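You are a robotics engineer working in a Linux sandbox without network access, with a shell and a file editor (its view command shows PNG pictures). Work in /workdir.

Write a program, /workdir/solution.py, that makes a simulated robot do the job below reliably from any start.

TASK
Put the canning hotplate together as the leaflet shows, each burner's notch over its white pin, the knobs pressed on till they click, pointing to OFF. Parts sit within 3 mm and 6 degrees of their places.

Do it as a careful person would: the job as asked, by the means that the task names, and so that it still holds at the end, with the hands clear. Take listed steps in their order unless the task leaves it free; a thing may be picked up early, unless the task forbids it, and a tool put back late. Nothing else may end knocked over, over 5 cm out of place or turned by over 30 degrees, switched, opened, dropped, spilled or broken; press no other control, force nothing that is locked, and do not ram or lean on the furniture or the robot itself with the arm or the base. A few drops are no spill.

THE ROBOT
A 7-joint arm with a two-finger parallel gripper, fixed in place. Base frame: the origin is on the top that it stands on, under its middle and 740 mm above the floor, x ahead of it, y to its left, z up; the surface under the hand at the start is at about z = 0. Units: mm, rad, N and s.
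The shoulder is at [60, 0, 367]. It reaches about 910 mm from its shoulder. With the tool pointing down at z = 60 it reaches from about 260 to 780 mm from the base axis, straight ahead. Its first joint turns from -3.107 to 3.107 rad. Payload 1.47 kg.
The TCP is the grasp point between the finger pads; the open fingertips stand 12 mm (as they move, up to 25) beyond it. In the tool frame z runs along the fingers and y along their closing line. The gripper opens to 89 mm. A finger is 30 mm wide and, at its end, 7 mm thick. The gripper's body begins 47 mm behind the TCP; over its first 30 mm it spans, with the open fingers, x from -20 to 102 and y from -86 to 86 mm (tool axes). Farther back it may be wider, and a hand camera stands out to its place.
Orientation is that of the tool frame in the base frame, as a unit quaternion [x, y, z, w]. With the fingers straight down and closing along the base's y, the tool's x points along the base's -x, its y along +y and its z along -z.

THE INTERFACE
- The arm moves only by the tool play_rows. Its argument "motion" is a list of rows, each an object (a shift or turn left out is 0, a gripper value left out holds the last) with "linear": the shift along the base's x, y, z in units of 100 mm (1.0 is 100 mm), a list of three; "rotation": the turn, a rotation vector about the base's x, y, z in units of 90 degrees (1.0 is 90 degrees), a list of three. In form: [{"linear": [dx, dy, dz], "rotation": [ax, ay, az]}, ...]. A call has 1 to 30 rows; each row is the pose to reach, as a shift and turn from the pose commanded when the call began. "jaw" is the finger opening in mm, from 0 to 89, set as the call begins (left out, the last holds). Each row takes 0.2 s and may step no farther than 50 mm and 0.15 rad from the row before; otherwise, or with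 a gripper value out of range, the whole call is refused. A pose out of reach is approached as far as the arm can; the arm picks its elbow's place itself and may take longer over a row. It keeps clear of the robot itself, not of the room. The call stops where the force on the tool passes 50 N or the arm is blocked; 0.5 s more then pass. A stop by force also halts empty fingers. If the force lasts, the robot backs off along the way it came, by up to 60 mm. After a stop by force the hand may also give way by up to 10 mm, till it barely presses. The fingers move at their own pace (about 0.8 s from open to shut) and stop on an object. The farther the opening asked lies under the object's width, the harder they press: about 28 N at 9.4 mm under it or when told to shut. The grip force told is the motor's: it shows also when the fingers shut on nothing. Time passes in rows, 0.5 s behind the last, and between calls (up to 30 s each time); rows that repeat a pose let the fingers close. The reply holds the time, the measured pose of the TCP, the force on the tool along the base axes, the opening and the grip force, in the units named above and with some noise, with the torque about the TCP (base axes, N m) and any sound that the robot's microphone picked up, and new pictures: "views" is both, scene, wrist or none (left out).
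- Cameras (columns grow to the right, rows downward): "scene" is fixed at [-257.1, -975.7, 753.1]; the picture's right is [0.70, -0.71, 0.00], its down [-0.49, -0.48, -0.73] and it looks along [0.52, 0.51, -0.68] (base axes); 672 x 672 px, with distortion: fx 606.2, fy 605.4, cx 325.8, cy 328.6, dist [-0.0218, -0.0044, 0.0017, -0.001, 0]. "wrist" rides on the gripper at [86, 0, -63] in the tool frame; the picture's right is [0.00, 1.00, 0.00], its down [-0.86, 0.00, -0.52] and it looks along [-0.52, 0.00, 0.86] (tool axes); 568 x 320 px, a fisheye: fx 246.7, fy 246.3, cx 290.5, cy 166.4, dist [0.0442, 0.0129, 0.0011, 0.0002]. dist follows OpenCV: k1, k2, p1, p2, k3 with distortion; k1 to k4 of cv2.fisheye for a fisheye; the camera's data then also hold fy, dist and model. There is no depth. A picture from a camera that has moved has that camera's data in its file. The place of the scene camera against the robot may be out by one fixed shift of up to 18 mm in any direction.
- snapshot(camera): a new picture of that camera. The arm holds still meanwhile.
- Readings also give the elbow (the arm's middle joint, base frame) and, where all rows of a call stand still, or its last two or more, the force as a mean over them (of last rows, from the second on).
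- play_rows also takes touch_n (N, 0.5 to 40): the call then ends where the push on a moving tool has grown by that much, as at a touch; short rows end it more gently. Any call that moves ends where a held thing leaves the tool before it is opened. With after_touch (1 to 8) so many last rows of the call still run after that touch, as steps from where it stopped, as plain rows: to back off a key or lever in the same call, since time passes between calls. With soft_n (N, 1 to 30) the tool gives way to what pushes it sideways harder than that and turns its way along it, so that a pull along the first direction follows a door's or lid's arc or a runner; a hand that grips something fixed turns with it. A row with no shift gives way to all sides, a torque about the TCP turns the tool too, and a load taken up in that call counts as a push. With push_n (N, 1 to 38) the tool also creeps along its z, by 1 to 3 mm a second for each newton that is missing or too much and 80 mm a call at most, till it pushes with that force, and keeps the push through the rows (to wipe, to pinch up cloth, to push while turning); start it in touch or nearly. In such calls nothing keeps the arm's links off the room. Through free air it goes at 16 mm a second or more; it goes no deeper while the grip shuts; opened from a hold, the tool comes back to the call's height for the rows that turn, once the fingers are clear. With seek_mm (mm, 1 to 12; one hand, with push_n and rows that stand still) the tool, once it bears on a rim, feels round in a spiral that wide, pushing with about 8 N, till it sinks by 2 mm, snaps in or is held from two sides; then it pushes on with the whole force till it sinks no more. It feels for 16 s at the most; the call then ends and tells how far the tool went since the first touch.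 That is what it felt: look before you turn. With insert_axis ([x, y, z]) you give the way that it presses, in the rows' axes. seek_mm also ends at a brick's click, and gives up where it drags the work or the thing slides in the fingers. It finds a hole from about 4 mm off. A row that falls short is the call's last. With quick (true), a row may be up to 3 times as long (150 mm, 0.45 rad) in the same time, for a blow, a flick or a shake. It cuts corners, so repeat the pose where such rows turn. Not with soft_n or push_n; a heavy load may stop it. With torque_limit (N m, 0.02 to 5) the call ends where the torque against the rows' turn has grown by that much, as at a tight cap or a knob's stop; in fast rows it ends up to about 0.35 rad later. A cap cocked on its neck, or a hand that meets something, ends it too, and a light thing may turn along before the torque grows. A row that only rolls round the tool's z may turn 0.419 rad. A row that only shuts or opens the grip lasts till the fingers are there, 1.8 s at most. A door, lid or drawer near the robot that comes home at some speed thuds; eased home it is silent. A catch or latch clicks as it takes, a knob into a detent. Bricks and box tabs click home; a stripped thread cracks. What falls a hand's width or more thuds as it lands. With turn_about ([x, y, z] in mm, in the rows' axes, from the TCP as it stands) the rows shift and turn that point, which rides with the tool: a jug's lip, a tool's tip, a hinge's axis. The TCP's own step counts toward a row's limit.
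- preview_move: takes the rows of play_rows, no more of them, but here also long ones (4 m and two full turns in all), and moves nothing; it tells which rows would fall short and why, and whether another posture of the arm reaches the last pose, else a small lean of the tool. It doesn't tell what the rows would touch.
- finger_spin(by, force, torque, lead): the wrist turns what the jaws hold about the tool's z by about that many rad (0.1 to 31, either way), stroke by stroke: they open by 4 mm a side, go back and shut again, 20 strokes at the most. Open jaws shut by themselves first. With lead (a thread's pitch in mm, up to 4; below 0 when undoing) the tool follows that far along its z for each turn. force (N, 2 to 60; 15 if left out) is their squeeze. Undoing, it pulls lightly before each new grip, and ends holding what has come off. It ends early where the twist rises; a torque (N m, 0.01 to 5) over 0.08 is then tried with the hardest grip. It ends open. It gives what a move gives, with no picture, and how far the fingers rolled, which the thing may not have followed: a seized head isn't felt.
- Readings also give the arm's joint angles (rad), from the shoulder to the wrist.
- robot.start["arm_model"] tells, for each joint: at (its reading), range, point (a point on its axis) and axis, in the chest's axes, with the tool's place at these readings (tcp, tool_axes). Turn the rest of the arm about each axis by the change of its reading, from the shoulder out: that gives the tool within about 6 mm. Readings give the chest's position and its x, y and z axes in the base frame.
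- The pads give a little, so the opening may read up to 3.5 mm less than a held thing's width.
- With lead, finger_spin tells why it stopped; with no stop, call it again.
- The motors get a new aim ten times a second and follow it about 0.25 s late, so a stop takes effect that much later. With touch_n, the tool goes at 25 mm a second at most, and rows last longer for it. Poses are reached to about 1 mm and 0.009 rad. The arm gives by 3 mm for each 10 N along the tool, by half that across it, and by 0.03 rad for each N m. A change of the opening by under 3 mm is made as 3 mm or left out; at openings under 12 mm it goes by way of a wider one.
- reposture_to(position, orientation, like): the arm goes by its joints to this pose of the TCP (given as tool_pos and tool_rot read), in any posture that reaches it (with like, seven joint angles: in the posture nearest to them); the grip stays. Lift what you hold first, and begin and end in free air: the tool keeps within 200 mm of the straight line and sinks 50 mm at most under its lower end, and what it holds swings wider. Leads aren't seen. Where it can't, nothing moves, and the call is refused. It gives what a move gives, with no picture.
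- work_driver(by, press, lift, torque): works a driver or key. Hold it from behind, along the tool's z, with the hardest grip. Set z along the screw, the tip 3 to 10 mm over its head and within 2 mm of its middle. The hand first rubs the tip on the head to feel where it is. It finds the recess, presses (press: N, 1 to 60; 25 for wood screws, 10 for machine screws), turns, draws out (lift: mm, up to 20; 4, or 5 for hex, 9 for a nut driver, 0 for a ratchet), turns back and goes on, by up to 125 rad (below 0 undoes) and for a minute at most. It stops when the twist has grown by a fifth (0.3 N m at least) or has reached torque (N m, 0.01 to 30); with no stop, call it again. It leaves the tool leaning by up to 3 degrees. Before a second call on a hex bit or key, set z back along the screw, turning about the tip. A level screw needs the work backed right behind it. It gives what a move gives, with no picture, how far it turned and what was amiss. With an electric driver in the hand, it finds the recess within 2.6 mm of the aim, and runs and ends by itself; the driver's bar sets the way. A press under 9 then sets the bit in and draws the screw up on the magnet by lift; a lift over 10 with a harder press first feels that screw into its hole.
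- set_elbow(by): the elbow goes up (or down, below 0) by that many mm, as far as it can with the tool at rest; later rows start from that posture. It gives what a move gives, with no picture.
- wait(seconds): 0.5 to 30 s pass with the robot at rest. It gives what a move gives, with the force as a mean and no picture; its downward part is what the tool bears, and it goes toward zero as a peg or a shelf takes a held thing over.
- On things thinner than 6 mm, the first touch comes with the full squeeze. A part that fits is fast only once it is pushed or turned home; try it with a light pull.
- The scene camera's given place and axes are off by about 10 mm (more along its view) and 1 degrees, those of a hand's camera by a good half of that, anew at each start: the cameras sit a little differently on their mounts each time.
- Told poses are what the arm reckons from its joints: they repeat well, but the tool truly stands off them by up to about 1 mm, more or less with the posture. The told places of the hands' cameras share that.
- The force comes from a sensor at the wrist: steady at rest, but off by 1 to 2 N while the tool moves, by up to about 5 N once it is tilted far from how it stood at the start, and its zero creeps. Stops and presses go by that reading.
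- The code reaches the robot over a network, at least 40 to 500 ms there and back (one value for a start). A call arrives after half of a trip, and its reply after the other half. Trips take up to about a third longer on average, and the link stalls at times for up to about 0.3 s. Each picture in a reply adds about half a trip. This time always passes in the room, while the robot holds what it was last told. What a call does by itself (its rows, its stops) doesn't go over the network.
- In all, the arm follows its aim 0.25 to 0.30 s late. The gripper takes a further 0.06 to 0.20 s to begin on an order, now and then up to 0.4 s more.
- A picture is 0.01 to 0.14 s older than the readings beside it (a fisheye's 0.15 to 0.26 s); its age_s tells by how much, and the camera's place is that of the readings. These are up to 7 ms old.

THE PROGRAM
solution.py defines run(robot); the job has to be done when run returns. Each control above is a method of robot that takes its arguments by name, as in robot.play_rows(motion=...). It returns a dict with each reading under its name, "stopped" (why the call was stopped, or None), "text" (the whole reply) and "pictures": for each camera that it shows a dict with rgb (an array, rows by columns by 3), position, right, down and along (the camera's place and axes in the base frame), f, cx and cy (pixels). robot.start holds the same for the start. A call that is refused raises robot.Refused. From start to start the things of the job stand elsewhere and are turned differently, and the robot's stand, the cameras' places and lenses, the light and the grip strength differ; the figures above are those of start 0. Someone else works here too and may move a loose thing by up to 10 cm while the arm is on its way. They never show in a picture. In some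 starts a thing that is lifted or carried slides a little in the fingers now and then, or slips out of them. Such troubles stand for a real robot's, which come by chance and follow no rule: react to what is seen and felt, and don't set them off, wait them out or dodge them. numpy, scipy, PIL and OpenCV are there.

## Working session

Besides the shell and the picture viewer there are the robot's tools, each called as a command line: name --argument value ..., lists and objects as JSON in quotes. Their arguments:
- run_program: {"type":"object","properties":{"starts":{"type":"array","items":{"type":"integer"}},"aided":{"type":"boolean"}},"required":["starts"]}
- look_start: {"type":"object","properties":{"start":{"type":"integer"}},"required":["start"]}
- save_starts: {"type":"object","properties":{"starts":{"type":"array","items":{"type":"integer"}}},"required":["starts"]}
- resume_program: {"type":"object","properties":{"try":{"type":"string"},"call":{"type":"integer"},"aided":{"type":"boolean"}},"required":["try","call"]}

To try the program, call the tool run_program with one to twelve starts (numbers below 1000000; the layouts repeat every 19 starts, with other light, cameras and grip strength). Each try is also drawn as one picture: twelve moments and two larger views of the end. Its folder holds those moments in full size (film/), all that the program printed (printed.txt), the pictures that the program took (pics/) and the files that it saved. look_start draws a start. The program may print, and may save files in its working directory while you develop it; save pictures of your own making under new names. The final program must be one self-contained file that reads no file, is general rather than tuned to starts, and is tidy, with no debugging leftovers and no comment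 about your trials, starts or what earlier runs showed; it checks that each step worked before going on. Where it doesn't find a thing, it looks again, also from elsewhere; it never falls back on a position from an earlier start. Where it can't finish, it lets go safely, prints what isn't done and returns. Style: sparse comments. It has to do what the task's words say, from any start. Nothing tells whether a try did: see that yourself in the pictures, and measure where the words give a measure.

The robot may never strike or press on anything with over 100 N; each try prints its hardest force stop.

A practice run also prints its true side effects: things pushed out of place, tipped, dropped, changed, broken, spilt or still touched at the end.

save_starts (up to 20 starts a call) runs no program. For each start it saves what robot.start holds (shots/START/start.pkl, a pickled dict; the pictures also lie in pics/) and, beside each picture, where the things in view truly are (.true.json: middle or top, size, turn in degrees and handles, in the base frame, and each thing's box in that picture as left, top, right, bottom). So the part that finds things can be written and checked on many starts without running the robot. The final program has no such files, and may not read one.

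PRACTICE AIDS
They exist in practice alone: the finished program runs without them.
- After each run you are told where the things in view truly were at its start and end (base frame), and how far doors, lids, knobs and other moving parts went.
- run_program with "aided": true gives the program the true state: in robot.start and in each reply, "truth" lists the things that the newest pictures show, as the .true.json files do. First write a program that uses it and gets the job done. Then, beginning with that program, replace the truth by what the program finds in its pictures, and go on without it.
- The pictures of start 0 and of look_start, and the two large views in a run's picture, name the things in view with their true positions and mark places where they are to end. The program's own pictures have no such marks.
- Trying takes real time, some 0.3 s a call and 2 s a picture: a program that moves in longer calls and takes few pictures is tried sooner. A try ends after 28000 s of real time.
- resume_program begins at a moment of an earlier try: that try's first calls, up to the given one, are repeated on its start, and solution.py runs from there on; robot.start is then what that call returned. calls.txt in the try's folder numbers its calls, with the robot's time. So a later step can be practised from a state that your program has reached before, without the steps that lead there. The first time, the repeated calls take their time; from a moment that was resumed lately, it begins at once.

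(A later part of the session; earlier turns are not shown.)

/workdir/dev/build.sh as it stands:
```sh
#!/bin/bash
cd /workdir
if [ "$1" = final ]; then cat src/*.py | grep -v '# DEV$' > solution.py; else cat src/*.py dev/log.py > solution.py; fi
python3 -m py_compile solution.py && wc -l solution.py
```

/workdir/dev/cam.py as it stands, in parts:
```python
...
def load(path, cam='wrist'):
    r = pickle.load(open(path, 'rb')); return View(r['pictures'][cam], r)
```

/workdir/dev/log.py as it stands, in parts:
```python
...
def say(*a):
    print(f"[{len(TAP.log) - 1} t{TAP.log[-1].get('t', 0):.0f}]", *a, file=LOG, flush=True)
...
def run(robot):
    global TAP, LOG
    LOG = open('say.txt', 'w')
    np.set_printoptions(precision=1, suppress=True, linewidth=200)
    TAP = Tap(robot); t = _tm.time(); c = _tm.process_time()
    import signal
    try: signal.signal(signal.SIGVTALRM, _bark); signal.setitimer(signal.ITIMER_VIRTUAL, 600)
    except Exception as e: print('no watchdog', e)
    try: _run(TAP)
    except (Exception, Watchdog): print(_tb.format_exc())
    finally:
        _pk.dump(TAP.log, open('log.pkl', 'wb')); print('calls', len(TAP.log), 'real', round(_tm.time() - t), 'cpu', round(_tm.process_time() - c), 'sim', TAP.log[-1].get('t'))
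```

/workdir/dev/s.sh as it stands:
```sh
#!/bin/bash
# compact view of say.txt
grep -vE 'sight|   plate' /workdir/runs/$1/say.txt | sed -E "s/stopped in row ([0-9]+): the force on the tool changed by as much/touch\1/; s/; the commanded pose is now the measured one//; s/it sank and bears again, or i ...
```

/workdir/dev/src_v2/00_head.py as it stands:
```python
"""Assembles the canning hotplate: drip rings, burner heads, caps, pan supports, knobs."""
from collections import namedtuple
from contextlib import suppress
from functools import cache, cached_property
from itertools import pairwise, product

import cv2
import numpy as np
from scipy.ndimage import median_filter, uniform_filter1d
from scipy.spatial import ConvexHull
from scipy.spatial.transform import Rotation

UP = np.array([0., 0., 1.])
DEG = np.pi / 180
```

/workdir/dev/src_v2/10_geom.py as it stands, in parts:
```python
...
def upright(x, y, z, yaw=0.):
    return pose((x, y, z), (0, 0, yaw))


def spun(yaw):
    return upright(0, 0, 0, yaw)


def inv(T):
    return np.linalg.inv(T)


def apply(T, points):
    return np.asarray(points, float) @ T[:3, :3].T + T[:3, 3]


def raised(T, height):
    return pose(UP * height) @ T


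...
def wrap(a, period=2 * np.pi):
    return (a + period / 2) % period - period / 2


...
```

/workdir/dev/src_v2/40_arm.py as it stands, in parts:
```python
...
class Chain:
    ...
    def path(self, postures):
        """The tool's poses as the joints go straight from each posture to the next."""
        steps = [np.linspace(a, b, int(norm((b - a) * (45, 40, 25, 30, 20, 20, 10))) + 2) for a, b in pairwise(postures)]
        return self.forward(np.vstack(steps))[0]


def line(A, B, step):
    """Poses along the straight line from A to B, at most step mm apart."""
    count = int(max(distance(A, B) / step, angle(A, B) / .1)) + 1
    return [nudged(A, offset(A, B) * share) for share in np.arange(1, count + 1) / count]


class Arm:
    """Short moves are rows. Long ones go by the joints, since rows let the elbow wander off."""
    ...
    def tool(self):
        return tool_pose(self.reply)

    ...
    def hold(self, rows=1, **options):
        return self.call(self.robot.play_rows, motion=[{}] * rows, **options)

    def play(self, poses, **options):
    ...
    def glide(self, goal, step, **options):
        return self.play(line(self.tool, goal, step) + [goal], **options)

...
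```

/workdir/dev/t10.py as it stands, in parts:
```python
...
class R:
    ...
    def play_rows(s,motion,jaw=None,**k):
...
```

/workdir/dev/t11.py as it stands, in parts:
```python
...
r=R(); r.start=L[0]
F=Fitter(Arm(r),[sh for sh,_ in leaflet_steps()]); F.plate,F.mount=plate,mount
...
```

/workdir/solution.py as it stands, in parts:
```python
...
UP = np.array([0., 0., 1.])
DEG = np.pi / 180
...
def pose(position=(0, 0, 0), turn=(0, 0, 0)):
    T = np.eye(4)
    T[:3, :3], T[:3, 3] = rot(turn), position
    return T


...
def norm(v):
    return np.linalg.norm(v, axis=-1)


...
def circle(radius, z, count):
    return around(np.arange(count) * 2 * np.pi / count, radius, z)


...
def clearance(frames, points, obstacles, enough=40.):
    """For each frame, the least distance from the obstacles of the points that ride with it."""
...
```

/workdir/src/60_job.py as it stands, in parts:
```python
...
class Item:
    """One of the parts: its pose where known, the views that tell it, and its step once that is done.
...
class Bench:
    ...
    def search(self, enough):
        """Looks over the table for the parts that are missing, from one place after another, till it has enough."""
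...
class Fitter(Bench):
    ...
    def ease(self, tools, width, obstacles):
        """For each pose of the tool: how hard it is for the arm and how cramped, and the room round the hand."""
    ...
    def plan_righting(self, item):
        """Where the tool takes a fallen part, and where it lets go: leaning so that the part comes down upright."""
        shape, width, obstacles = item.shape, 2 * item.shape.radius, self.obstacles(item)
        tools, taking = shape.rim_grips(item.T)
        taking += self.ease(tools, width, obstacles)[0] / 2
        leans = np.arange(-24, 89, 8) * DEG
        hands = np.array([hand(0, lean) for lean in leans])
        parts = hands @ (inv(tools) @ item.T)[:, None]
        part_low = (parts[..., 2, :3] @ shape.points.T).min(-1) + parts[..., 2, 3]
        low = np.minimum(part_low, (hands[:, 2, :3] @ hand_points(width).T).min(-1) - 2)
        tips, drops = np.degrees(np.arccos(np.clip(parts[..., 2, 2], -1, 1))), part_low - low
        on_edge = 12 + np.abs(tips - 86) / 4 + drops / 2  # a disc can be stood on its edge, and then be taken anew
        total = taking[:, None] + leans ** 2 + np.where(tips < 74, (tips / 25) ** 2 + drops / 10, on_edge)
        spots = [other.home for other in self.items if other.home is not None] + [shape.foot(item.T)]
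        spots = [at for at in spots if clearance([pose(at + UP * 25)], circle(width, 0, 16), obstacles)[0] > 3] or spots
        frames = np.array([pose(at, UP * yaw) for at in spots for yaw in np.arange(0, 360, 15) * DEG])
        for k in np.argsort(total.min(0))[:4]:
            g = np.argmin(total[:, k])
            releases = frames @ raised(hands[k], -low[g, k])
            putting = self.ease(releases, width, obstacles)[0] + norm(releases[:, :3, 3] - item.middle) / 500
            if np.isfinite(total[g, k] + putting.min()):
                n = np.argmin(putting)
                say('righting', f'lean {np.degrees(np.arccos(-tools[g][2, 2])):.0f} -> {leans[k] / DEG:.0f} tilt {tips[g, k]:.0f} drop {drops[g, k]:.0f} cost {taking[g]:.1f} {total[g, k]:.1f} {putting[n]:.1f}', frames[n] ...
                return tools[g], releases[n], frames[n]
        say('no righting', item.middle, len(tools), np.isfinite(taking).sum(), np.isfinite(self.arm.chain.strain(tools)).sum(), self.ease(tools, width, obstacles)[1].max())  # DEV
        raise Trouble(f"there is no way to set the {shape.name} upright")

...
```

```bash
cd /workdir; ls runs/024_start42 runs/025_start42; cat runs/024_start42/printed.txt | head -20; cat runs/025_start42/printed.txt | head; tail -30 dev/armlib.py; grep -n "LIES" runs/026_*/say.txt | cut -c1-110; tail -3 runs/026_start39/calls.txt
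```

```text
runs/024_start42:
calls.txt
film
film.png
pics
printed.txt
solution.py

runs/025_start42:
calls.txt
film
film.png
pics
printed.txt
solution.py
346.7 [ 451.3 -137.8   33.9] 45.2 [([451.0, -138.0, 16.0], 0)]
348.0 [ 451.  -137.7   46. ] 45.2 25.4 None [([451.0, -138.0, 28.0], 0)]
349.2 [ 451.1 -137.4   58. ] 45.2 25.5 None [([451.0, -138.0, 40.0], 0)]
350.4 [ 451.4 -137.6   69.7] 45.2 25.4 None [([451.0, -138.0, 51.0], 0)]
351.6 [ 450.7 -137.5   82. ] 45.2 26.0 None [([450.0, -138.0, 64.0], 0)]
352.8 [ 451.2 -137.6   94.2] 45.2 25.8 None [([451.0, -138.0, 76.0], 0)]
354.0 [ 450.9 -137.4  105.7] 45.2 25.6 None [([451.0, -138.0, 88.0], 0)]
355.2 [ 451.  -137.5  118.1] 45.2 25.7 None [([451.0, -138.0, 100.0], 0)]
356.4 [ 451.3 -137.6  130.5] 40.1 1.6 None [([467.0, -141.0, 31.0], 74)]
357.1 [ 451.6 -137.7  131.9] 0.0 23.2 stopped in row 1: the held thing left the tool; the commanded pose is now the measured one [([499.0, -175.0, 8.0], 180)]
358.4 [ 451.2 -137.6  144.2] 0.0 23.2 None [([499.0, -175.0, 8.0], 180)]
359.6 [ 451.6 -138.1  155.9] 0.0 22.4 None [([499.0, -175.0, 8.0], 180)]
360.7 [ 451.  -137.7  167.7] 0.0 22.3 None [([499.0, -175.0, 8.0], 180)]
361.9 [ 451.2 -137.7  180.2] 0.0 22.6 None [([499.0, -175.0, 8.0], 180)]
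363.2 [ 451.5 -138.2  192.2] 0.0 22.6 None [([499.0, -175.0, 8.0], 180)]
345.4 [ 451.3 -137.8   38.3] 45.2 18.4 [([451.0, -138.0, 16.0], 0)]
348.9 [ 451.1 -137.7  117.3] 45.2 18.1 None [([451.0, -138.0, 95.0], 0)] [0.3, -0.3, -1.3]
349.9 [ 451.3 -137.4  120.5] 45.2 18.2 None [([451.0, -138.0, 98.0], 0)] [-0.1, -0.3, -1.6]
350.9 [ 451.6 -137.7  123.5] 45.2 18.1 None [([451.0, -138.0, 101.0], 0)] [0.1, -0.3, -1.2]
351.9 [ 451.4 -137.7  126.2] 45.2 18.7 None [([451.0, -138.0, 104.0], 0)] [0.1, -0.2, -1.8]
352.9 [ 451.3 -137.5  129.4] 45.2 18.5 None [([451.0, -138.0, 107.0], 0)] [-0.1, -0.7, -1.6]
353.9 [ 451.2 -137.5  132.1] 45.2 18.3 None [([451.0, -138.0, 110.0], 0)] [0.0, -0.8, -1.3]
354.9 [ 451.3 -137.6  135.1] 45.2 18.4 None [([451.0, -138.0, 113.0], 0)] [0.0, -0.5, -1.6]
356.0 [ 451.2 -137.5  138. ] 45.2 18.3 None [([451.0, -138.0, 116.0], 0)] [-0.4, -0.1, -1.4]
357.1 [ 451.3 -137.6  141.3] 45.2 19.0 None [([451.0, -138.0, 119.0], 0)] [-0.4, -0.4, -1.4]
        ways = sorted(ways, key=lambda way: 2 * way[0] + .7 * abs(way[1]) + way[2])
        best, least = None, margin / 2
        for way in [None] * int(norm((goal - here)[:2, 3]) < 180) + ways:
            stations = [goal]
            if way:
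                rise, bow, out = way
                first, last = [pose(chain.outward(T) * out * near + UP * (ends[:, 2, 3].max() + rise - T[2, 3])) @ T
                               for T, near in zip(ends, folded)]
                stations = [first] * int(distance(here, first) > 3) + chain.bowed(chain.solve([first, last])[0], bow)
                stations += [last] * int(distance(last, goal) > 3) + [goal]
            postures, miss = chain.solve(stations)
            if miss.max() > 1.5 or postures[:, 3].max() > FOLDED + .02:
                continue
            probes = chain.path([now, *postures])
            needed = np.minimum((room - 3 + .15 * norm(probes[:, None, :3, 3] - ends[:, :3, 3])).min(1), margin)
            lack = (needed - clearance(probes, points, obstacles, margin)).max()
            if lack < least:
                best, least = list(zip(stations, postures)), lack
                if lack <= 0:
                    break
        return best

    def go(self, goal, points, obstacles):
        for _ in range(3):
            route = self.route(goal, points, obstacles)
            if route:
                return next(filter(None, (self.swing(*station) for station in route)), None)
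            if stopped := self.glide(raised(self.tool, 50), 25):
                return stopped
        return "there is no free way"
runs/026_start39/say.txt:19:[43 t93] LIES large burner head [318.0, -605.0, 19.0] 0
runs/026_start39/say.txt:29:[67 t147] LIES small burner head [314.0, -17.0, 22.0] 38
runs/026_start39/say.txt:40:[96 t216] LIES large burner cap [422.0, -103.0, 16.0] 0
runs/026_start39/say.txt:52:[126 t285] LIES small burner cap [473.0, -589.0, 8.0] 180
runs/026_start39/say.txt:61:[151 t334] LIES canning hotplate knob [87.0, -683.0, 11.0] 118
runs/026_start39/say.txt:70:[175 t386] LIES canning hotplate knob [212.0, -133.0, 18.0] 107
runs/026_start39/say.txt:81:[202 t468] LIES drip ring [201.0, 119.0, 16.0] 180
runs/026_start42/say.txt:21:[40 t87] LIES large burner head [394.0, -137.0, 19.0] 0
runs/026_start42/say.txt:35:[73 t168] LIES small burner head [474.0, 293.0, 14.0] 24
runs/026_start42/say.txt:46:[101 t228] LIES large burner cap [408.0, 420.0, 16.0] 180
runs/026_start42/say.txt:57:[128 t290] LIES small burner cap [510.0, -107.0, 8.0] 0
runs/026_start42/say.txt:66:[157 t348] LIES canning hotplate knob [285.0, -145.0, 21.0] 0
runs/026_start42/say.txt:79:[185 t415] LIES canning hotplate knob [228.0, 360.0, 25.0] 93
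runs/026_start42/say.txt:88:[208 t460] LIES drip ring [329.0, 476.0, 16.0] 0
runs/026_start46/say.txt:19:[41 t94] LIES large burner head [387.0, -648.0, 19.0] 0
runs/026_start46/say.txt:28:[66 t146] LIES small burner head [285.0, -133.0, 14.0] 37
runs/026_start46/say.txt:38:[93 t210] LIES large burner cap [318.0, -133.0, 19.0] 151
runs/026_start46/say.txt:49:[117 t266] LIES small burner cap [409.0, -506.0, 23.0] 90
runs/026_start46/say.txt:59:[144 t326] LIES canning hotplate knob [22.0, -663.0, 13.0] 0
runs/026_start46/say.txt:71:[169 t391] LIES canning hotplate knob [222.0, -104.0, 21.0] 0
runs/026_start46/say.txt:83:[193 t462] LIES drip ring [237.0, -8.0, 16.0] 0
runs/026_start47/say.txt:19:[40 t80] LIES large burner head [330.0, -595.0, 19.0] 0
runs/026_start47/say.txt:28:[65 t128] LIES small burner head [282.0, -127.0, 19.0] 6
runs/026_start47/say.txt:40:[93 t196] LIES large burner cap [359.0, -60.0, 37.0] 90
runs/026_start47/say.txt:51:[122 t258] LIES small burner cap [401.0, -475.0, 23.0] 90
runs/026_start47/say.txt:60:[149 t306] LIES canning hotplate knob [211.0, -604.0, 21.0] 0
runs/026_start47/say.txt:69:[174 t352] LIES canning hotplate knob [227.0, -91.0, 21.0] 0
runs/026_start47/say.txt:79:[201 t422] LIES drip ring [120.0, 226.0, 8.0] 0
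runs/026_start50/say.txt:20:[41 t78] LIES large burner head [380.0, -412.0, 19.0] 0
runs/026_start50/say.txt:30:[65 t122] LIES small burner head [357.0, 17.0, 14.0] 38
runs/026_start50/say.txt:39:[90 t170] LIES large burner cap [508.0, 47.0, 8.0] 0
runs/026_start50/say.txt:50:[119 t228] LIES small burner cap [567.0, -442.0, 8.0] 0
runs/026_start50/say.txt:59:[145 t272] LIES canning hotplate knob [212.0, -447.0, 21.0] 0
runs/026_start50/say.txt:68:[168 t316] LIES canning hotplate knob [263.0, 56.0, 19.0] 118
runs/026_start50/say.txt:77:[193 t368] LIES drip ring [223.0, 130.0, 16.0] 0
runs/026_start51/say.txt:19:[40 t91] LIES large burner head [317.0, -498.0, 19.0] 0
runs/026_start51/say.txt:29:[70 t161] LIES small burner head [297.0, 28.0, 22.0] 38
runs/026_start51/say.txt:40:[97 t231] LIES large burner cap [513.0, -65.0, 11.0] 0
runs/026_start51/say.txt:51:[123 t293] LIES small burner cap [541.0, -607.0, 8.0] 180
runs/026_start51/say.txt:60:[149 t346] LIES canning hotplate knob [191.0, -505.0, 19.0] 118
runs/026_start51/say.txt:69:[171 t396] LIES canning hotplate knob [202.0, 34.0, 21.0] 0
runs/026_start51/say.txt:79:[194 t461] LIES drip ring [226.0, 151.0, 16.0] 0
214 495.5 s reposture_to
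215 498.1 s reposture_to
216 499.1 s play_rows
```

```bash
cd /workdir; python3 - <<'E'
def rep(a,b,n=1):
    global s
    assert s.count(a)==n,(a,s.count(a))
    s=s.replace(a,b)
p='src/60_job.py'; s=open(p).read()
rep('''        spots = [at for at in spots if clearance([pose(at + UP * 25)], circle(width, 0, 16), obstacles)[0] > 3] or spots
        frames = np.array([pose(at, UP * yaw) for at in spots for yaw in np.arange(0, 360, 15) * DEG])
''','''        frames = np.array([pose(at, UP * yaw) for at in spots for yaw in np.arange(0, 360, 15) * DEG])
        crowding = sum(clearance(frames, circle(radius, 12, 24), obstacles) < 3 for radius in (20, 40, 60, 80))
''')
rep('''            putting = self.ease(releases, width, obstacles)[0] + norm(releases[:, :3, 3] - item.middle) / 500
''','''            putting = self.ease(releases, width, obstacles)[0] + 2 * crowding
            putting += np.abs(norm(frames[:, :3, 3] - item.middle) - 150) / 300
''')
open(p,'w').write(s)
p='dev/log.py'; s=open(p).read()
rep("> 700:","> 1300:"); rep("ITIMER_VIRTUAL, 600","ITIMER_VIRTUAL, 1800")
open(p,'w').write(s)
E
cat > dev/resume.py <<'E'

_run0 = run
def run(robot):
    if 'arm_model' not in robot.start:
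        import glob
        for f in sorted(glob.glob('/workdir/runs/0*/log.pkl'), reverse=True):
            L = _pk.load(open(f, 'rb'))
            if any(abs(r['t'] - robot.start['t']) < .3 and norm(np.subtract(r['tool_pos'], robot.start['tool_pos'])) < 1.5 for r in L): break
        else: raise SystemExit('no source')
        print('source', f)
        first = robot.play_rows(motion=[{}], views='wrist')
        robot.start = {**first, **{k: L[0][k] for k in ('arm_model', 'chest position', 'chest axes')}}
        init = Item.__init__
        def upset(s, shape): init(s, shape); s.upset = True
        Item.__init__ = upset
    _run0(robot)
E
dev/build.sh; cat dev/resume.py >> solution.py; sed -n '176,190p' runs/026_start39/calls.txt; sed -n '68,76p' runs/026_start39/say.txt | cut -c1-100; for n in 42 46 47 50 51; do grep PIC runs/026_start$n/say.txt | grep knob | tail -1 | cut -c1-20; done
```

```text
1537 solution.py
176 388.0 s reposture_to
177 388.9 s play_rows
178 396.2 s reposture_to
179 397.2 s play_rows
180 404.4 s reposture_to
181 405.4 s play_rows
182 407.0 s reposture_to
183 408.7 s reposture_to
184 410.3 s reposture_to
185 411.3 s play_rows
186 414.1 s play_rows
187 419.6 s reposture_to
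188 420.6 s play_rows
189 423.6 s play_rows
190 425.2 s play_rows
[167 t369] shut 12.0 27.7 None [-0.2  0.  -0.  -0.1  0.3 -0.3] [0.0, -0.5, -0.1]
[171 t378] drop knob 67 88 [229.6 -77.5 110. ] None 12.0 [0.614, 0.735, -0.133, 2.431, -0.581, 1.419
[175 t386] LIES canning hotplate knob [212.0, -133.0, 18.0] 107
[177 t389] PIC canning hotplate knob [212.0, -133.0, 18.0] 107
[179 t397] PIC canning hotplate knob [212.0, -133.0, 18.0] 107
[181 t405] PIC canning hotplate knob [212.0, -133.0, 18.0] 107
[185 t411]    sight drip ring [187.   55.    8.1] tilt 3 m 0.85 n 2 ERR [0.2 0.3 0.1] tilt 0
[185 t411] plan drip ring cost 1.8 = 1.6 + 0.0 + 0.2 rolls 84 78 lean 13
[188 t421] take drip ring [187.   54.7   8.7] tilt 0.1 m 0.90 n 3 moved [-0.1 -0.2  0.7  2.4 -1.2  0
[191 t427] PIC canni
[176 t408] PIC canni
[182 t374] PIC canni
[176 t336] PIC canni
[177 t416] PIC canni
```

resume_program --try "026_start39" --call 181 --aided true

```text
start 39: the program ran to its end; ended at 740 s after 160 calls; force stops 0; side effects: none; picture: runs/027_start39/film.png
truly, at the start (base frame, mm): canning hotplate middle [270.0, -330.0, 40.0], turned -90.0 degrees; drip ring middle [187.0, 55.0, 16.0], turned -90.0 degrees; large burner head middle [285.0, -580.0, 19.0], turned -125.0 degrees; large burner cap middle [380.0, -80.0, 16.0], turned -90.0 degrees; pan support middle [397.0, 98.0, 28.0], turned -3.0 degrees; drip ring middle [162.0, -759.0, 16.0], turned -69.0 degrees; small burner head middle [291.0, -22.0, 19.0], turned 31.0 degrees; small burner cap middle [383.0, -593.0, 16.0], turned 11.0 degrees; pan support middle [348.0, -713.0, 32.0], turned -90.0 degrees; canning hotplate knob middle [180.0, -80.0, 21.0], turned -50.0 degrees; canning hotplate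 knob middle [117.0, -587.0, 19.0], turned 14.0 degrees; canning hotplate leaflet middle [530.0, -330.0, 133.0], turned -90.0 degrees; burner board middle [275.0, 5.0, 4.0], turned -90.0 degrees
truly, at the end (base frame, mm): canning hotplate middle [270.0, -330.0, 40.0], turned -90.0 degrees; drip ring middle [291.0, -245.0, 66.0], turned -168.0 degrees; large burner head middle [290.0, -245.0, 71.0], turned -90.0 degrees; large burner cap middle [433.0, -105.0, 13.0], turned -148.0 degrees; pan support middle [397.0, 99.0, 28.0], turned -3.0 degrees; drip ring middle [290.0, -416.0, 66.0], turned -53.0 degrees; small burner head middle [291.0, -416.0, 71.0], turned -85.0 degrees; small burner cap middle [415.0, -574.0, 16.0], turned -108.0 degrees; pan support middle [348.0, -713.0, 32.0], turned -90.0 degrees; canning hotplate knob middle [217.0, -130.0, 17.0], turned 43.0 degrees; canning hotplate knob middle [116.0, -624.0, 19.0], turned -42.0 degrees; canning hotplate leaflet middle [540.0, -336.0, 133.0], turned -93.0 degrees; burner board middle [275.0, 5.0, 4.0], turned -90.0 degrees
Trouble: the small burner head had fallen over
Trouble: there is no way to grip the large burner cap
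Trouble: there is no way to grip the large burner cap
Trouble: there is no way to grip the large burner cap
Trouble: there is no way to grip the large burner cap
Trouble: there is no way to grip the large burner cap
Trouble: there is no way to grip the large burner cap
Trouble: there is no way to grip the large burner cap
Trouble: there is no way to grip the large burner cap
Not done: the large burner cap on the left
Not done: the small burner cap on the right
Not done: the pan support on the left
Not done: the pan support on the right
Not done: the knob on the left
Not done: the knob on the right
calls 161 real 739 cpu 34 sim 740.2
```

```bash
cd /workdir; dev/s.sh 027_start39 200 | head -70; grep -n "sight" runs/027_start39/say.txt | head -12 | cut -c1-170; grep -n "leaflet" runs/026_start39/*.txt | head -3 | cut -c1-200
```

```text
[19 t445] plate [289.9 -330.4 58.1] [-0.01, -0.09, -0.05] [-2.1 -1.9 -27.1] 0.9968152866242038
[23 t456] SWING None 5.300000000000011 [-1.1 0.5 -0.1 1.5 -0.3 0.9 1.1] [-0.6 -0.3 0. 2.2 -0.2 1.1 1.] [-0.571, -0.319, 0.04, 2.194, -0.206, 1.077, 0.96]
[27 t464] plan drip ring cost 1.9 = 1.6 + 0.1 + 0.2 rolls 94 91 lean 13
[30 t470] take drip ring [187.1 54.7 8.7] tilt 0.2 m 0.94 n 3 moved [-1.5 0.7 -2.5 1.9 1. -0.] ERR [0.1 -0.3 0.7] tilt 0
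[33 t476] shut 5.5 26.2 None [0.3 -0.1 0.1 -0.3 -0. -0.1] [-0.3, -0.4, 0.2]
[38 t485] wide 0.58 0.87 [1.4 -0.8 -3.3 1.3 -2.1 0.2]
[38 t485] hand m 0.87 [1.4 -0.8 -3.3 1.3 -2.1 0.2] [-0.3, -0.3, -0.7] ERR [-1.2 0. -0.5] tilt 2
[39 t492] down gap 1.2 [0.3 0.1 1.2 0.1 0.1 0.1] touch28 [-0.5, -0.7, -0.2] [0.11, -0.07, 0.03]
[42 t496] sits drip ring m 0.89 [1.1 0.9 0.6 -0.3 0.3 -0.] ERR [-0.5 0.3 0.2] tilt 0
[45 t502] plan drip ring cost 0.5 = 0.0 + 0.3 + 0.2 rolls -98 -106 lean 0
[48 t510] take drip ring [161.8 -759.4 7.7] tilt 1.0 m 0.79 n 3 moved [0.1 0.1 0.9 -0.2 7.4 -0.] ERR [-0.3 -0.3 -0.3] tilt 0
[51 t516] shut 6.0 26.8 None [-0.5 0.6 0.6 -0. -0.1 -0.1] [0.0, -0.3, -0.2]
[55 t522] hand m 0.90 [0.8 0.1 1.2 0.8 -0.2 -0.] [-0.1, -0.5, -1.0] ERR [-0.2 -0.6 0.4] tilt 1
[56 t529] down gap -0.0 [-0.3 0.3 -0. 0. 0.1 -0.] touch29 [-0.4, -0.7, -0.1] [0.13, -0.07, 0.02]
[59 t533] sits drip ring m 0.95 [-0.3 0.4 0.7 -0.3 0.2 -0.] ERR [-0.8 -0.5 1.] tilt 0
[62 t539] plan large burner head cost 1.6 = 0.7 + 0.1 + 0.6 rolls -16 -103 lean 0
[65 t545] take large burner head [317.6 -605.6 8.1] tilt 0.4 m 1.00 n 3 moved [1.3 -2.1 2.9 -5.8 -3.2 2.9] ERR [-0.5 -0.6 0.1] tilt 0 yaw 0.3
[68 t551] shut 55.2 26.7 None [-0.2 0.2 0. -0.1 0.2 0.] [0.1, -0.2, 0.2]
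[72 t559] hand m 0.97 [-0.6 0.3 0.1 0.1 0.5 0.5] [-0.2, -0.6, -2.1] ERR [-0.7 0.2 -0.1] tilt 0 yaw 0.4
[73 t564] down gap 0.3 [-0.4 0.2 0.3 0.1 0.4 0.] touch23 [0.1, 0.0, -1.2] [0.01, -0.04, 0.02]
[76 t568] sits large burner head m 0.91 [-0.7 0.8 -0.2 0.8 -0.1 1.1] ERR [0.3 0.3 -0.1] tilt 0 yaw 1.0
[92 t607] fits [(37, 0.97, 0.97), (37, 0.94, 0.94), (37, 0.95, 0.95), (37, 0.94, 0.94)]
[92 t607] study small burner head [319. -20.9 13.7] tilt 37 m 0.97 ERR [-0.5 -0.9 0.5] tilt 38 yaw 0.8
[92 t607] righting lean 0 -> 32 tilt 5 drop 0 cost 0.4 0.7 1.8 [317.6 -605.6 8.1]
[97 t621] shut 43.6 26.9 None [0.4 0.2 -0.2 0.1 -0.4 -0.3] [-0.1, -0.2, -0.2]
[99 t628] SWING None 4.7999999999999545 [-0. 0.2 -0. 3. -0.1 -0. -2.3] [-0.1 -0.5 0. 3. -0. 0.7 -2.4] [-0.042, -0.517, -0.01, 2.981, -0.017, 0.675, -2.347]
[103 t638] release [-0.1 0.7 -0.4 -0. -0. 0.] [-0.2, -0.4, -1.0] ERR [-0.1 0.5 0.2] tilt 5 yaw 1.6
[105 t641] TROUBLE the small burner head had fallen over
[111 t654] fits [(0, 0.91, 0.91), (0, 0.92, 0.92), (0, 0.93, 0.93), (0, 0.91, 0.91)]
[111 t654] study small burner head [314.9 -612.1 8.3] tilt 0 m 0.89 ERR [-0.1 -0.2 0.3] tilt 0 yaw 0.4
[111 t654] plan small burner head cost 1.4 = 0.6 + 0.0 + 0.6 rolls -23 76 lean 0
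[114 t661] take small burner head [314.6 -612.3 8.2] tilt 0.8 m 0.89 n 3 moved [-0.3 0.2 -0.1 0.4 0.7 0.4] ERR [-0.2 -0.2 0.2] tilt 0 yaw 0.7
[117 t667] shut 43.6 26.7 None [-0.6 -0. -0.2 0.1 -0.1 0.2] [-0.4, -0.3, 0.0]
[121 t675] hand m 0.92 [0.3 0. -0.3 -0.5 -0.4 -0.1] [0.0, -0.8, -1.3] ERR [0. -0.3 0.3] tilt 1 yaw -0.2
[122 t679] down gap 7.8 [-0.1 -0. 7.8 -0.2 -0.1 -0.1] touch16 [-0.4, -0.4, -1.7] [0.07, -0.07, 0.01]
[124 t682] down gap 8.0 [0.1 -0.2 8. 0.1 0. 0.1] touch6 a [-0.3, -0.6, -1.4] [0.1, -0.04, 0.02]
[126 t686] down gap 8.2 [0.2 0.2 8.2 0.1 0. -0.1] touch7 a [-0.3, -0.3, -1.5] [0.06, -0.04, 0.01]
[128 t689] down gap 7.1 [0.1 -0. 7.1 0.2 0.1 0.2] touch7 a [-0.9, -0.9, -1.8] [0.13, -0.02, 0.02]
[130 t694] down gap -0.0 [0.4 0. -0. -0.1 -0. 0.1] touch17 [-0.5, -0.5, -0.3] [0.1, -0.08, 0.0]
[133 t698] sits small burner head m 0.91 [-0.8 0.2 -0.1 0.2 -0.1 6.] ERR [-0.6 -0.6 -0.4] tilt 0 yaw 1.0
[135 t701] sits small burner head m 0.94 [-1. 0.1 0.1 -0.1 0.1 5.6] ERR [-0.6 -0.5 -0.2] tilt 0 yaw 0.6
[137 t706] sits small burner head m 0.96 [-0.6 0.3 -0. -0.3 -0.2 4.3] ERR [-0.7 -0.4 -0.2] tilt 0 yaw -0.7
[142 t714] plan large burner cap cost inf = 0.9 + inf + 0.3 rolls 15 46 lean 24
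[142 t714] TROUBLE there is no way to grip the large burner cap
[144 t717] plan large burner cap cost inf = 0.9 + inf + 0.3 rolls 15 46 lean 24
[144 t717] TROUBLE there is no way to grip the large burner cap
[146 t720] plan large burner cap cost inf = 0.9 + inf + 0.3 rolls 15 46 lean 24
[146 t720] TROUBLE there is no way to grip the large burner cap
[148 t722] plan large burner cap cost inf = 0.9 + inf + 0.3 rolls 15 46 lean 24
[148 t722] TROUBLE there is no way to grip the large burner cap
[150 t725] plan large burner cap cost inf = 0.9 + inf + 0.3 rolls 15 46 lean 24
[150 t725] TROUBLE there is no way to grip the large burner cap
[152 t728] plan large burner cap cost inf = 0.9 + inf + 0.3 rolls 15 46 lean 24
[152 t728] TROUBLE there is no way to grip the large burner cap
[154 t730] plan large burner cap cost inf = 0.9 + inf + 0.3 rolls 15 46 lean 24
[154 t730] TROUBLE there is no way to grip the large burner cap
[156 t733] plan large burner cap cost inf = 0.9 + inf + 0.3 rolls 15 46 lean 24
[156 t733] TROUBLE there is no way to grip the large burner cap
2:[22 t451]    sight drip ring [ 160.5 -761.    -0.2] tilt 0 m 0.84 n 1 ERR [-1.6 -2.  -8.2] tilt 0
3:[22 t451]    sight large burner head [ 320.2 -603.2    0.2] tilt 0 m 0.95 n 1 ERR [ 2.2  1.9 -7.8] tilt 0 yaw 3.1
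4:[22 t451]    sight small burner head [ 315.8 -597.9    0.3] tilt 0 m 0.78 n 1 ERR [   0.8 -583.   -10.7] tilt 38 yaw 19.5
5:[22 t451]    sight small burner cap [ 419.2 -571.8    0.6] tilt 1 m 0.96 n 1 ERR [ 4.1  2.2 -7.4] tilt 0
6:[22 t451]    sight pan support [ 349.2 -713.5    5.8] tilt 1 m 1.00 n 1 ERR [ 0.9 -0.5 -2.2] tilt 0 yaw -0.0
7:[22 t451]    sight knob [ 120.1 -623.2    1.1] tilt 21 m 0.91 n 1 ERR [-0.6  1.1 -5.8] tilt 23 yaw 10.6
9:[25 t459]    sight drip ring [187.6  54.9   8.8] tilt 1 m 0.88 n 1 ERR [ 0.7 -0.1  0.8] tilt 0
10:[25 t459]    sight large burner cap [ 429.4 -103.3    7.7] tilt 0 m 0.83 n 1 ERR [-3.6  1.8  2.7] tilt 23
11:[25 t459]    sight pan support [395.5  96.9   4.7] tilt 3 m 0.93 n 1 ERR [-0.6 -0.3  0.7] tilt 3 yaw 0.0
12:[25 t459]    sight knob [ 218.2 -127.5    9. ] tilt 11 m 0.74 n 1 ERR [2.5 0.4 4.7] tilt 106 yaw 135.7
13:[27 t464]    sight drip ring [188.6  54.1  11.2] tilt 2 m 0.95 n 2 ERR [ 1.4 -0.6  3.2] tilt 0
23:[45 t502]    sight drip ring [ 161.9 -759.5    6.8] tilt 8 m 0.83 n 2 ERR [-1.3 -0.5 -1.3] tilt 0
```

View /workdir/runs/027_start39/film.png

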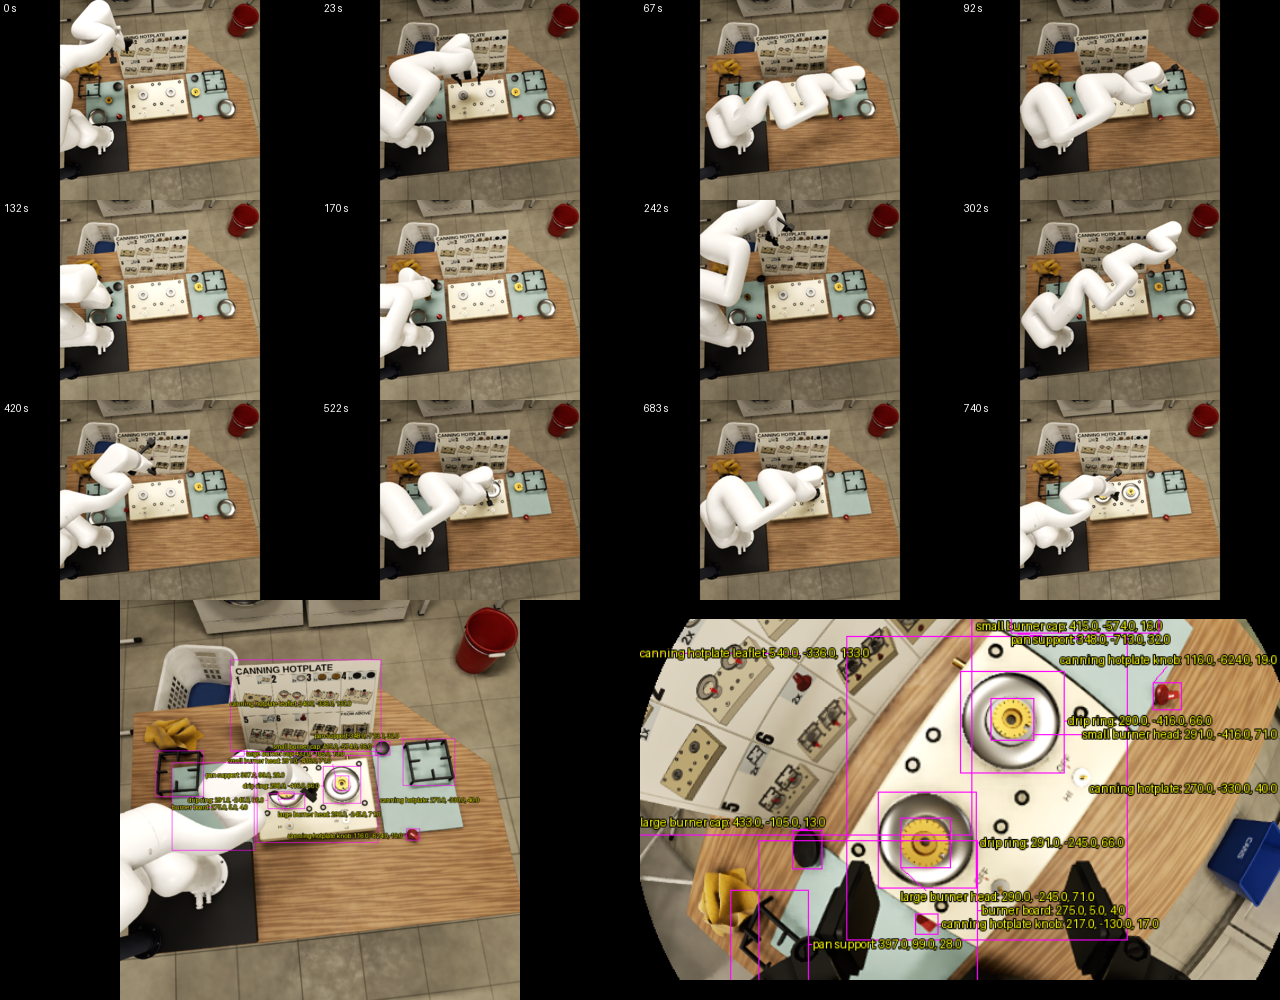

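```bash
cd /workdir/dev; cat > h1.py <<'E'
from lib import *
import re
for n in sorted(os.listdir('/workdir/runs')):
    if n[:3]<'020' or not os.path.exists(f'/workdir/runs/{n}/say.txt') or n[:3]=='026': continue
    L=pickle.load(open(f'/workdir/runs/{n}/log.pkl','rb')); cur=None; out=''
    if 'truth' not in L[0]: continue
    for l in open(f'/workdir/runs/{n}/say.txt'):
        m=re.match(r'\[(\d+) t\d+\] +(\w+) (.*)',l)
        if not m: continue
        if m[2]=='plate' and l.split('] ')[1].startswith('plate'): P=np.array([float(x) for x in re.search(r'\[(.*?)\]',m[3])[1].split()])
        if m[2]=='plan':
            if out: print(n,cur,out)
            out=''; cur=m[3].split(' cost')[0] if 'head' in m[3] else None
        if cur and m[2] in('down','sits'):
            r=L[int(m[1])]; t=[t for t in r['truth'] if cur in t['name']]
            if not t: continue
            t=t[0]; hp=[h for h in L[0]['truth'] if h['name']=='canning hotplate'][0]
            T=upright(*hp['centre'][:2],58,(hp['yaw']+90)*DEG)@pose((19.7,86 if 'large' in cur else -86,0)); d=apply(inv(T),t['centre'])
            if m[2]=='sits' and out.endswith('F '): continue
            out+=f"| {d[0]:.0f},{d[1]:.0f} z{d[2]-13:.0f} y{wrap(t['yaw']-hp['yaw'],360):.0f} t{t['tilt']} "+('F ' if m[2]=='sits' else '')
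    if out: print(n,cur,out)
E
python3 h1.py | sed 's/ burner head//; s/start//'; python3 - <<'E'
import pickle
L=pickle.load(open('/workdir/runs/027_start39/log.pkl','rb'))
for i,r in enumerate(L):
    t=[t for t in r.get('truth',[]) if 'leaflet' in t['name']]
    if t and i<25: print(i,t[0]['centre'],t[0]['yaw']); break
E
```

```text
020_21 large | -1,-0 z0 y0 t0 | 0,-0 z0 y0 t0 F 
020_21 small | 1,1 z0 y0 t1 | 1,1 z0 y0 t0 F 
020_22 large | 1,-1 z0 y1 t0 | 1,-1 z0 y1 t0 F 
020_22 small | 0,0 z0 y0 t0 | 0,0 z0 y0 t0 F 
020_24 large | 1,0 z8 y0 t1 | 0,-1 z0 y1 t0 F 
020_24 small | 0,0 z0 y1 t0 | 0,0 z0 y1 t0 F 
020_25 large | 2,1 z1 y-1 t1 | 2,-0 z0 y-1 t0 F 
020_25 small | 1,1 z0 y-1 t1 | 1,1 z0 y-1 t0 F 
020_26 large | -1,0 z0 y1 t0 | 0,0 z0 y1 t0 F 
020_26 small | 1,0 z0 y1 t0 | 1,0 z0 y1 t0 F 
020_29 large | 0,0 z0 y0 t0 | 0,0 z0 y0 t0 F 
020_29 small | 0,-1 z0 y1 t0 | 0,-1 z0 y1 t0 F 
020_30 large | 0,0 z1 y0 t0 | 0,-1 z0 y0 t0 F 
020_30 small | 1,0 z7 y2 t2 | 1,11 z13 y16 t47 F 
020_31 large | -0,-1 z7 y1 t1 | -0,0 z0 y1 t0 F 
020_31 small | 2,0 z8 y1 t1 | 1,-1 z0 y0 t0 F 
020_32 large | 1,0 z0 y-1 t0 | 1,-1 z0 y-1 t0 F 
020_32 small | -0,-1 z0 y0 t0 | -0,-1 z0 y0 t0 F 
020_37 large | -1,1 z0 y0 t0 | -1,1 z0 y0 t0 F 
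020_37 small | 1,-0 z0 y0 t0 | 1,-0 z0 y0 t0 F 
023_38 large | 1,0 z8 y0 t1 | 1,0 z8 y0 t1 | 1,0 z8 y2 t1 | 1,0 z8 y-3 t1 | 1,0 z8 y4 t0 | 1,1 z9 y-5 t2 | 0,0 z1 y0 t1 | 0,0 z0 y0 t0 F 
023_38 small | 0,-1 z0 y1 t1 | 0,0 z0 y1 t0 F 
023_40 large | 0,-0 z8 y0 t1 | 1,-1 z9 y0 t1 | 0,-0 z8 y3 t1 | 1,-0 z9 y-2 t1 | 1,-1 z9 y5 t0 | 1,-0 z9 y-5 t0 | 0,-0 z0 y1 t0 | 0,-0 z0 y1 t0 F 
023_40 small | 1,-0 z0 y1 t0 | 1,-0 z0 y1 t0 F 
023_41 large | 1,0 z0 y0 t0 | 1,0 z0 y0 t0 F 
023_41 small | 1,-1 z8 y1 t1 | 1,-1 z8 y1 t0 | 1,-1 z0 y4 t0 | 1,0 z0 y4 t0 F 
023_42 large | 1,0 z8 y-3 t0 | 1,0 z8 y-3 t0 | 0,-1 z0 y0 t0 | 0,-1 z0 y-1 t0 F 
023_42 small | 1,0 z8 y0 t1 | 1,0 z8 y-1 t1 | 1,0 z8 y2 t1 | 1,0 z8 y-3 t1 | 1,0 z8 y4 t1 | 1,0 z8 y-6 t1 | 1,0 z0 y0 t1 | 1,0 z0 y0 t0 F 
023_43 large | 1,0 z8 y-1 t0 | 1,0 z8 y-1 t1 | 1,-1 z8 y1 t0 | 1,0 z8 y-3 t0 | 2,-1 z9 y4 t0 | 1,0 z9 y-6 t1 | 0,0 z1 y-1 t1 | 0,0 z0 y-1 t0 F 
023_43 small | -6,385 z-52 y5 t0 F 
023_43 small | 0,0 z7 y1 t0 | 1,0 z8 y0 t0 | 1,-1 z8 y3 t0 | 1,0 z7 y-2 t0 | 2,0 z8 y6 t0 | 1,-1 z8 y-4 t0 | 0,-1 z0 y1 t0 | 0,-1 z0 y1 t0 F 
023_44 large | 2,1 z0 y3 t0 | 2,1 z0 y3 t0 F 
023_44 small | 2,1 z8 y0 t0 | 1,1 z0 y0 t0 | 1,1 z0 y0 t0 F 
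023_45 large | 0,0 z1 y1 t0 | 0,0 z0 y1 t0 F 
023_45 small | 1,-1 z8 y2 t1 | 2,0 z8 y2 t1 | 1,0 z0 y4 t0 | 1,0 z0 y4 t0 F 
027_39 large | 1,0 z0 y0 t0 | 0,-1 z0 y0 t0 F 
027_39 small | 1,0 z8 y0 t0 | 1,0 z8 y0 t0 | 1,0 z8 y2 t0 | 1,0 z7 y-2 t0 | 1,0 z0 y5 t0 | 1,0 z0 y5 t0 F 
0 [540.0, -336.0, 133.0] -93.0
```

```bash
cd /workdir; for n in 021_start25 022_start31; do echo == $n; tail -32 runs/$n/solution.py | cut -c1-220; cat runs/$n/printed.txt | cut -c1-200 | head -70; done
```

```text
== 021_start25
                stations = [first] * int(distance(here, first) > 3) + chain.bowed(chain.solve([first, last])[0], bow)
                stations += [last] * int(distance(last, goal) > 3) + [goal]
            postures, miss = chain.solve(stations)
            if miss.max() > 1.5 or postures[:, 3].max() > FOLDED + .02:
                continue
            probes = chain.path([now, *postures])
            needed = np.minimum((room - 3 + .15 * norm(probes[:, None, :3, 3] - ends[:, :3, 3])).min(1), margin)
            lack = (needed - clearance(probes, points, obstacles, margin)).max()
            if lack < least:
                best, least = list(zip(stations, postures)), lack
                if lack <= 0:
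                    break
        return best

    def go(self, goal, points, obstacles):
        for _ in range(3):
            route = self.route(goal, points, obstacles)
            if route:
                return next(filter(None, (self.swing(*station) for station in route)), None)
            if stopped := self.glide(raised(self.tool, 50), 25):
                return stopped
        return "there is no free way"

def run(robot):
    np.set_printoptions(precision=1, suppress=True, linewidth=200)
    arm = Arm(robot); T = arm.tool; rest = np.array([.3, .1, -.1])
    for k in range(1, 22):
        f = arm.reply['ft_force'] - rest
        if arm.clicks or f[2] > 46: break
        shift = np.r_[f[:2] * .15, -min(1.2, (48 - f[2]) * .25)]
        arm.play([pose(shift) @ arm.tool] * 2)
        print(k, (arm.tool - T)[:3,3], arm.reply['ft_force'], arm.reply['wrist_torque'], arm.clicks, arm.reply['stopped'])
1 [ 0.2 -0.1  0. ] [0.8, 1.2, 3.4] [-0.03, 0.08, 0.0] 0 None
2 [ 0.2 -0.1 -0.1] [0.2, 3.5, 8.2] [0.0, 0.1, 0.0] 0 None
3 [ 0.2  0.  -0.1] [0.1, 2.8, 9.4] [-0.01, 0.12, 0.01] 0 None
4 [ 0.3  0.  -0.1] [-0.2, 3.6, 11.7] [0.04, 0.12, 0.01] 0 None
5 [ 0.3  0.  -0.1] [-0.4, 2.9, 13.1] [0.04, 0.13, 0.0] 0 None
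6 [ 0.3  0.  -0.1] [-0.7, 3.9, 15.4] [0.07, 0.14, 0.0] 0 None
7 [ 0.3  0.1 -0.1] [-0.9, 3.2, 16.8] [0.08, 0.13, 0.0] 0 None
8 [ 0.3  0.  -0.2] [-1.4, 5.0, 21.4] [0.15, 0.17, 0.0] 0 None
9 [ 0.3  0.1 -0.2] [-1.6, 4.5, 22.8] [0.13, 0.18, 0.0] 0 None
10 [ 0.2  0.2 -0.2] [-0.4, 3.6, 23.8] [0.12, 0.14, 0.0] 0 None
11 [ 0.2  0.2 -0.3] [-0.7, 4.4, 25.9] [0.15, 0.14, 0.0] 0 None
12 [ 0.2  0.3 -0.3] [-0.7, 3.8, 27.4] [0.12, 0.15, 0.0] 0 None
13 [ 0.2  0.2 -0.3] [-1.1, 4.7, 29.5] [0.12, 0.15, 0.0] 0 None
14 [ 0.1  0.2 -0.5] [-1.6, 5.0, 33.1] [0.13, 0.13, 0.0] 0 None
15 [ 0.   0.6 -1.3] [0.0, 4.3, 32.7] [0.07, 0.18, -0.02] 1 None
== 022_start31
                continue
            probes = chain.path([now, *postures])
            needed = np.minimum((room - 3 + .15 * norm(probes[:, None, :3, 3] - ends[:, :3, 3])).min(1), margin)
            lack = (needed - clearance(probes, points, obstacles, margin)).max()
            if lack < least:
                best, least = list(zip(stations, postures)), lack
                if lack <= 0:
                    break
        return best

    def go(self, goal, points, obstacles):
        for _ in range(3):
            route = self.route(goal, points, obstacles)
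            if route:
                return next(filter(None, (self.swing(*station) for station in route)), None)
            if stopped := self.glide(raised(self.tool, 50), 25):
                return stopped
        return "there is no free way"

def run(robot):
    np.set_printoptions(precision=1, suppress=True, linewidth=200)
    arm = Arm(robot); T0 = arm.tool
    def head():
        c = [t for t in arm.reply.get('truth', []) if 'head' in t['name']]
        t = min(c, key=lambda t: norm(np.array(t['centre']) - T0[:3, 3]))
        return t['centre'], t['yaw'], t['tilt']
    arm.hold(views='wrist'); print(T0[:3,3], head(), [(t['name'], t['centre'], t['yaw']) for t in arm.reply['truth'] if 'head' not in t['name'] and 'cap' not in t['name']])
    for dx, dy, yaw in [(0,0,y) for y in (0, 1.5, -1.5, 3, -3, 4.5, -4.5, 6, -6, 8, -8)] + [(.8,0,0),(-.8,0,0),(0,.8,0),(0,-.8,0)]:
        G = pose((dx, dy, 0)) @ T0 @ spun(-yaw * DEG)
        arm.glide(raised(arm.tool, T0[2,3] + 2 - arm.tool[2,3]), 3)
        s = arm.play([raised(G, 2)] * 2 + line(raised(G, 2), raised(G, -3.5), .6), touch_n=2, views='wrist')
        print(dx, dy, yaw, (arm.tool - T0)[:3,3], (s or '')[:30], arm.reply['ft_force'], arm.reply['wrist_torque'], head())
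[ 354.7 -101.9  103.6] ([353.0, -102.0, 78.0], -90.0, 1) [('canning hotplate', [332.0, -187.0, 40.0], -91.0), ('drip ring', [353.0, -102.0, 66.0], -166.0), ('pan support', [484.0, 214.0, 28.0], -95.0)
0 0 0 [-0.6  0.1 -3. ]  [0.0, 0.1, -1.6] [-0.03, 0.01, 0.0] ([353.0, -101.0, 75.0], -90.0, 1)
0 0 1.5 [ 0.  -0.2  0.9] stopped in row 8: the force on [0.1, -0.1, -1.6] [0.01, 0.02, 0.0] ([353.0, -102.0, 79.0], -89.0, 1)
0 0 -1.5 [ 0.1  0.  -3.6]  [0.1, 0.1, -1.5] [-0.03, 0.01, 0.0] ([353.0, -102.0, 75.0], -91.0, 1)
0 0 3 [ 1.2 -0.1  1.4] stopped in row 7: the force on [-0.1, 0.2, -1.8] [-0.04, -0.02, 0.0] ([354.0, -102.0, 80.0], -88.0, 1)
0 0 -3 [-0.7 -0.2 -3.5]  [-0.1, 0.1, -1.6] [-0.02, -0.02, 0.0] ([352.0, -102.0, 75.0], -93.0, 1)
0 0 4.5 [0.  0.7 1.6] stopped in row 7: the force on [0.1, 0.1, -1.6] [-0.03, 0.02, 0.0] ([353.0, -101.0, 80.0], -86.0, 0)
0 0 -4.5 [ 0.  -0.8  0.9] stopped in row 7: the force on [-0.1, 0.3, -1.5] [-0.05, -0.01, 0.0] ([353.0, -102.0, 79.0], -95.0, 0)
0 0 6 [-0.8  0.4  1.6] stopped in row 6: the force on [0.0, 0.0, -1.4] [0.0, -0.01, 0.0] ([352.0, -101.0, 80.0], -84.0, 1)
0 0 -6 [ 0.  -0.6  1.1] stopped in row 8: the force on [0.1, -0.2, -1.6] [0.02, 0.02, 0.0] ([353.0, -102.0, 79.0], -96.0, 1)
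0 0 8 [0.5 0.7 1.6] stopped in row 6: the force on [0.0, 0.2, -1.6] [-0.03, 0.0, 0.0] ([353.0, -101.0, 80.0], -83.0, 2)
0 0 -8 [-0.6 -0.4  0.9] stopped in row 7: the force on [0.0, 0.0, -1.6] [0.0, 0.0, 0.0] ([352.0, -102.0, 79.0], -98.0, 3)
0.8 0 0 [ 1.1 -0.1 -2.9]  [0.0, 0.3, -1.7] [-0.04, 0.01, 0.0] ([354.0, -102.0, 75.0], -90.0, 3)
-0.8 0 0 [-0.4  0.   0.2] stopped in row 9: the force on [0.1, 0.0, -1.6] [-0.01, 0.02, 0.0] ([352.0, -101.0, 79.0], -90.0, 2)
0 0.8 0 [ 0.1  0.9 -3.6]  [0.2, -0.6, -1.5] [0.07, -0.01, 0.0] ([353.0, -101.0, 75.0], -90.0, 2)
0 -0.8 0 [-0.1 -0.8  0.8] stopped in row 8: the force on [-0.1, 0.1, -1.8] [-0.02, -0.02, 0.0] ([353.0, -102.0, 79.0], -90.0, 3)
```

```bash
cd /workdir; grep -n "" runs/027_start39/calls.txt | sed -n '300,306p'; wc -l runs/027_start39/calls.txt; cat src/00_head.py src/10_geom.py src/20_view.py src/25_room.py src/40_arm.py | grep -v '# DEV$' > dev/armlib.py
cat dev/armlib.py - > solution.py <<'E'

def run(robot):
    np.set_printoptions(precision=1, suppress=True, linewidth=200)
    arm = Arm(robot); T0 = arm.tool
    def head():
        c = [t for t in arm.reply.get('truth', []) if 'head' in t['name']]
        t = min(c, key=lambda t: norm(np.array(t['centre']) - T0[:3, 3]))
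        return t['centre'], t['yaw'], t['tilt']
    arm.hold(3, views='wrist'); print(T0[:3,3], T0[:3,0], head())
    T0 = raised(T0, 71 - head()[0][2])
    tries = [(x, 0, 0) for x in (0, .5, 1, 1.5, 2, -.5, -1, -1.5, -2, -2.5)] + [(-.5, y, 0) for y in (.5, 1, 1.5, 2, -.5, -1, -1.5, -2)] + [(-.5, 0, a) for a in (2, 4, 6, -2, -4, -6)]
    for dx, dy, yaw in tries:
        G = pose((dx, dy, 0)) @ T0 @ spun(-yaw * DEG)
        arm.glide(raised(arm.tool, T0[2,3] + 13 - arm.tool[2,3]), 3)
        arm.play([raised(G, 13)] * 3); arm.hold(3); F0, M0, A = np.array(arm.reply['ft_force']), np.array(arm.reply['wrist_torque']), arm.tool
        s = arm.play(line(raised(G, 13), raised(G, 3), .6), touch_n=2)
        B = arm.tool; txt = ''
        if s:
            arm.play([raised(B, -1.8)] * 3); F, M = arm.reply['ft_force'] - F0, (arm.reply['wrist_torque'] - M0) * 1000
            txt = f'F {F} at {np.array([-M[1], M[0]]) / F[2]}'
        print(dx, dy, yaw, (A - T0)[:2,3], (B - T0)[:3,3], txt, head())
E
```

```text
300:300 670.2 s reposture_to
301:301 673.9 s reposture_to
302:302 674.9 s play_rows
303:303 679.0 s play_rows
304:304 680.1 s play_rows
305:305 682.2 s play_rows
306:306 683.4 s play_rows
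341 runs/027_start39/calls.txt
```

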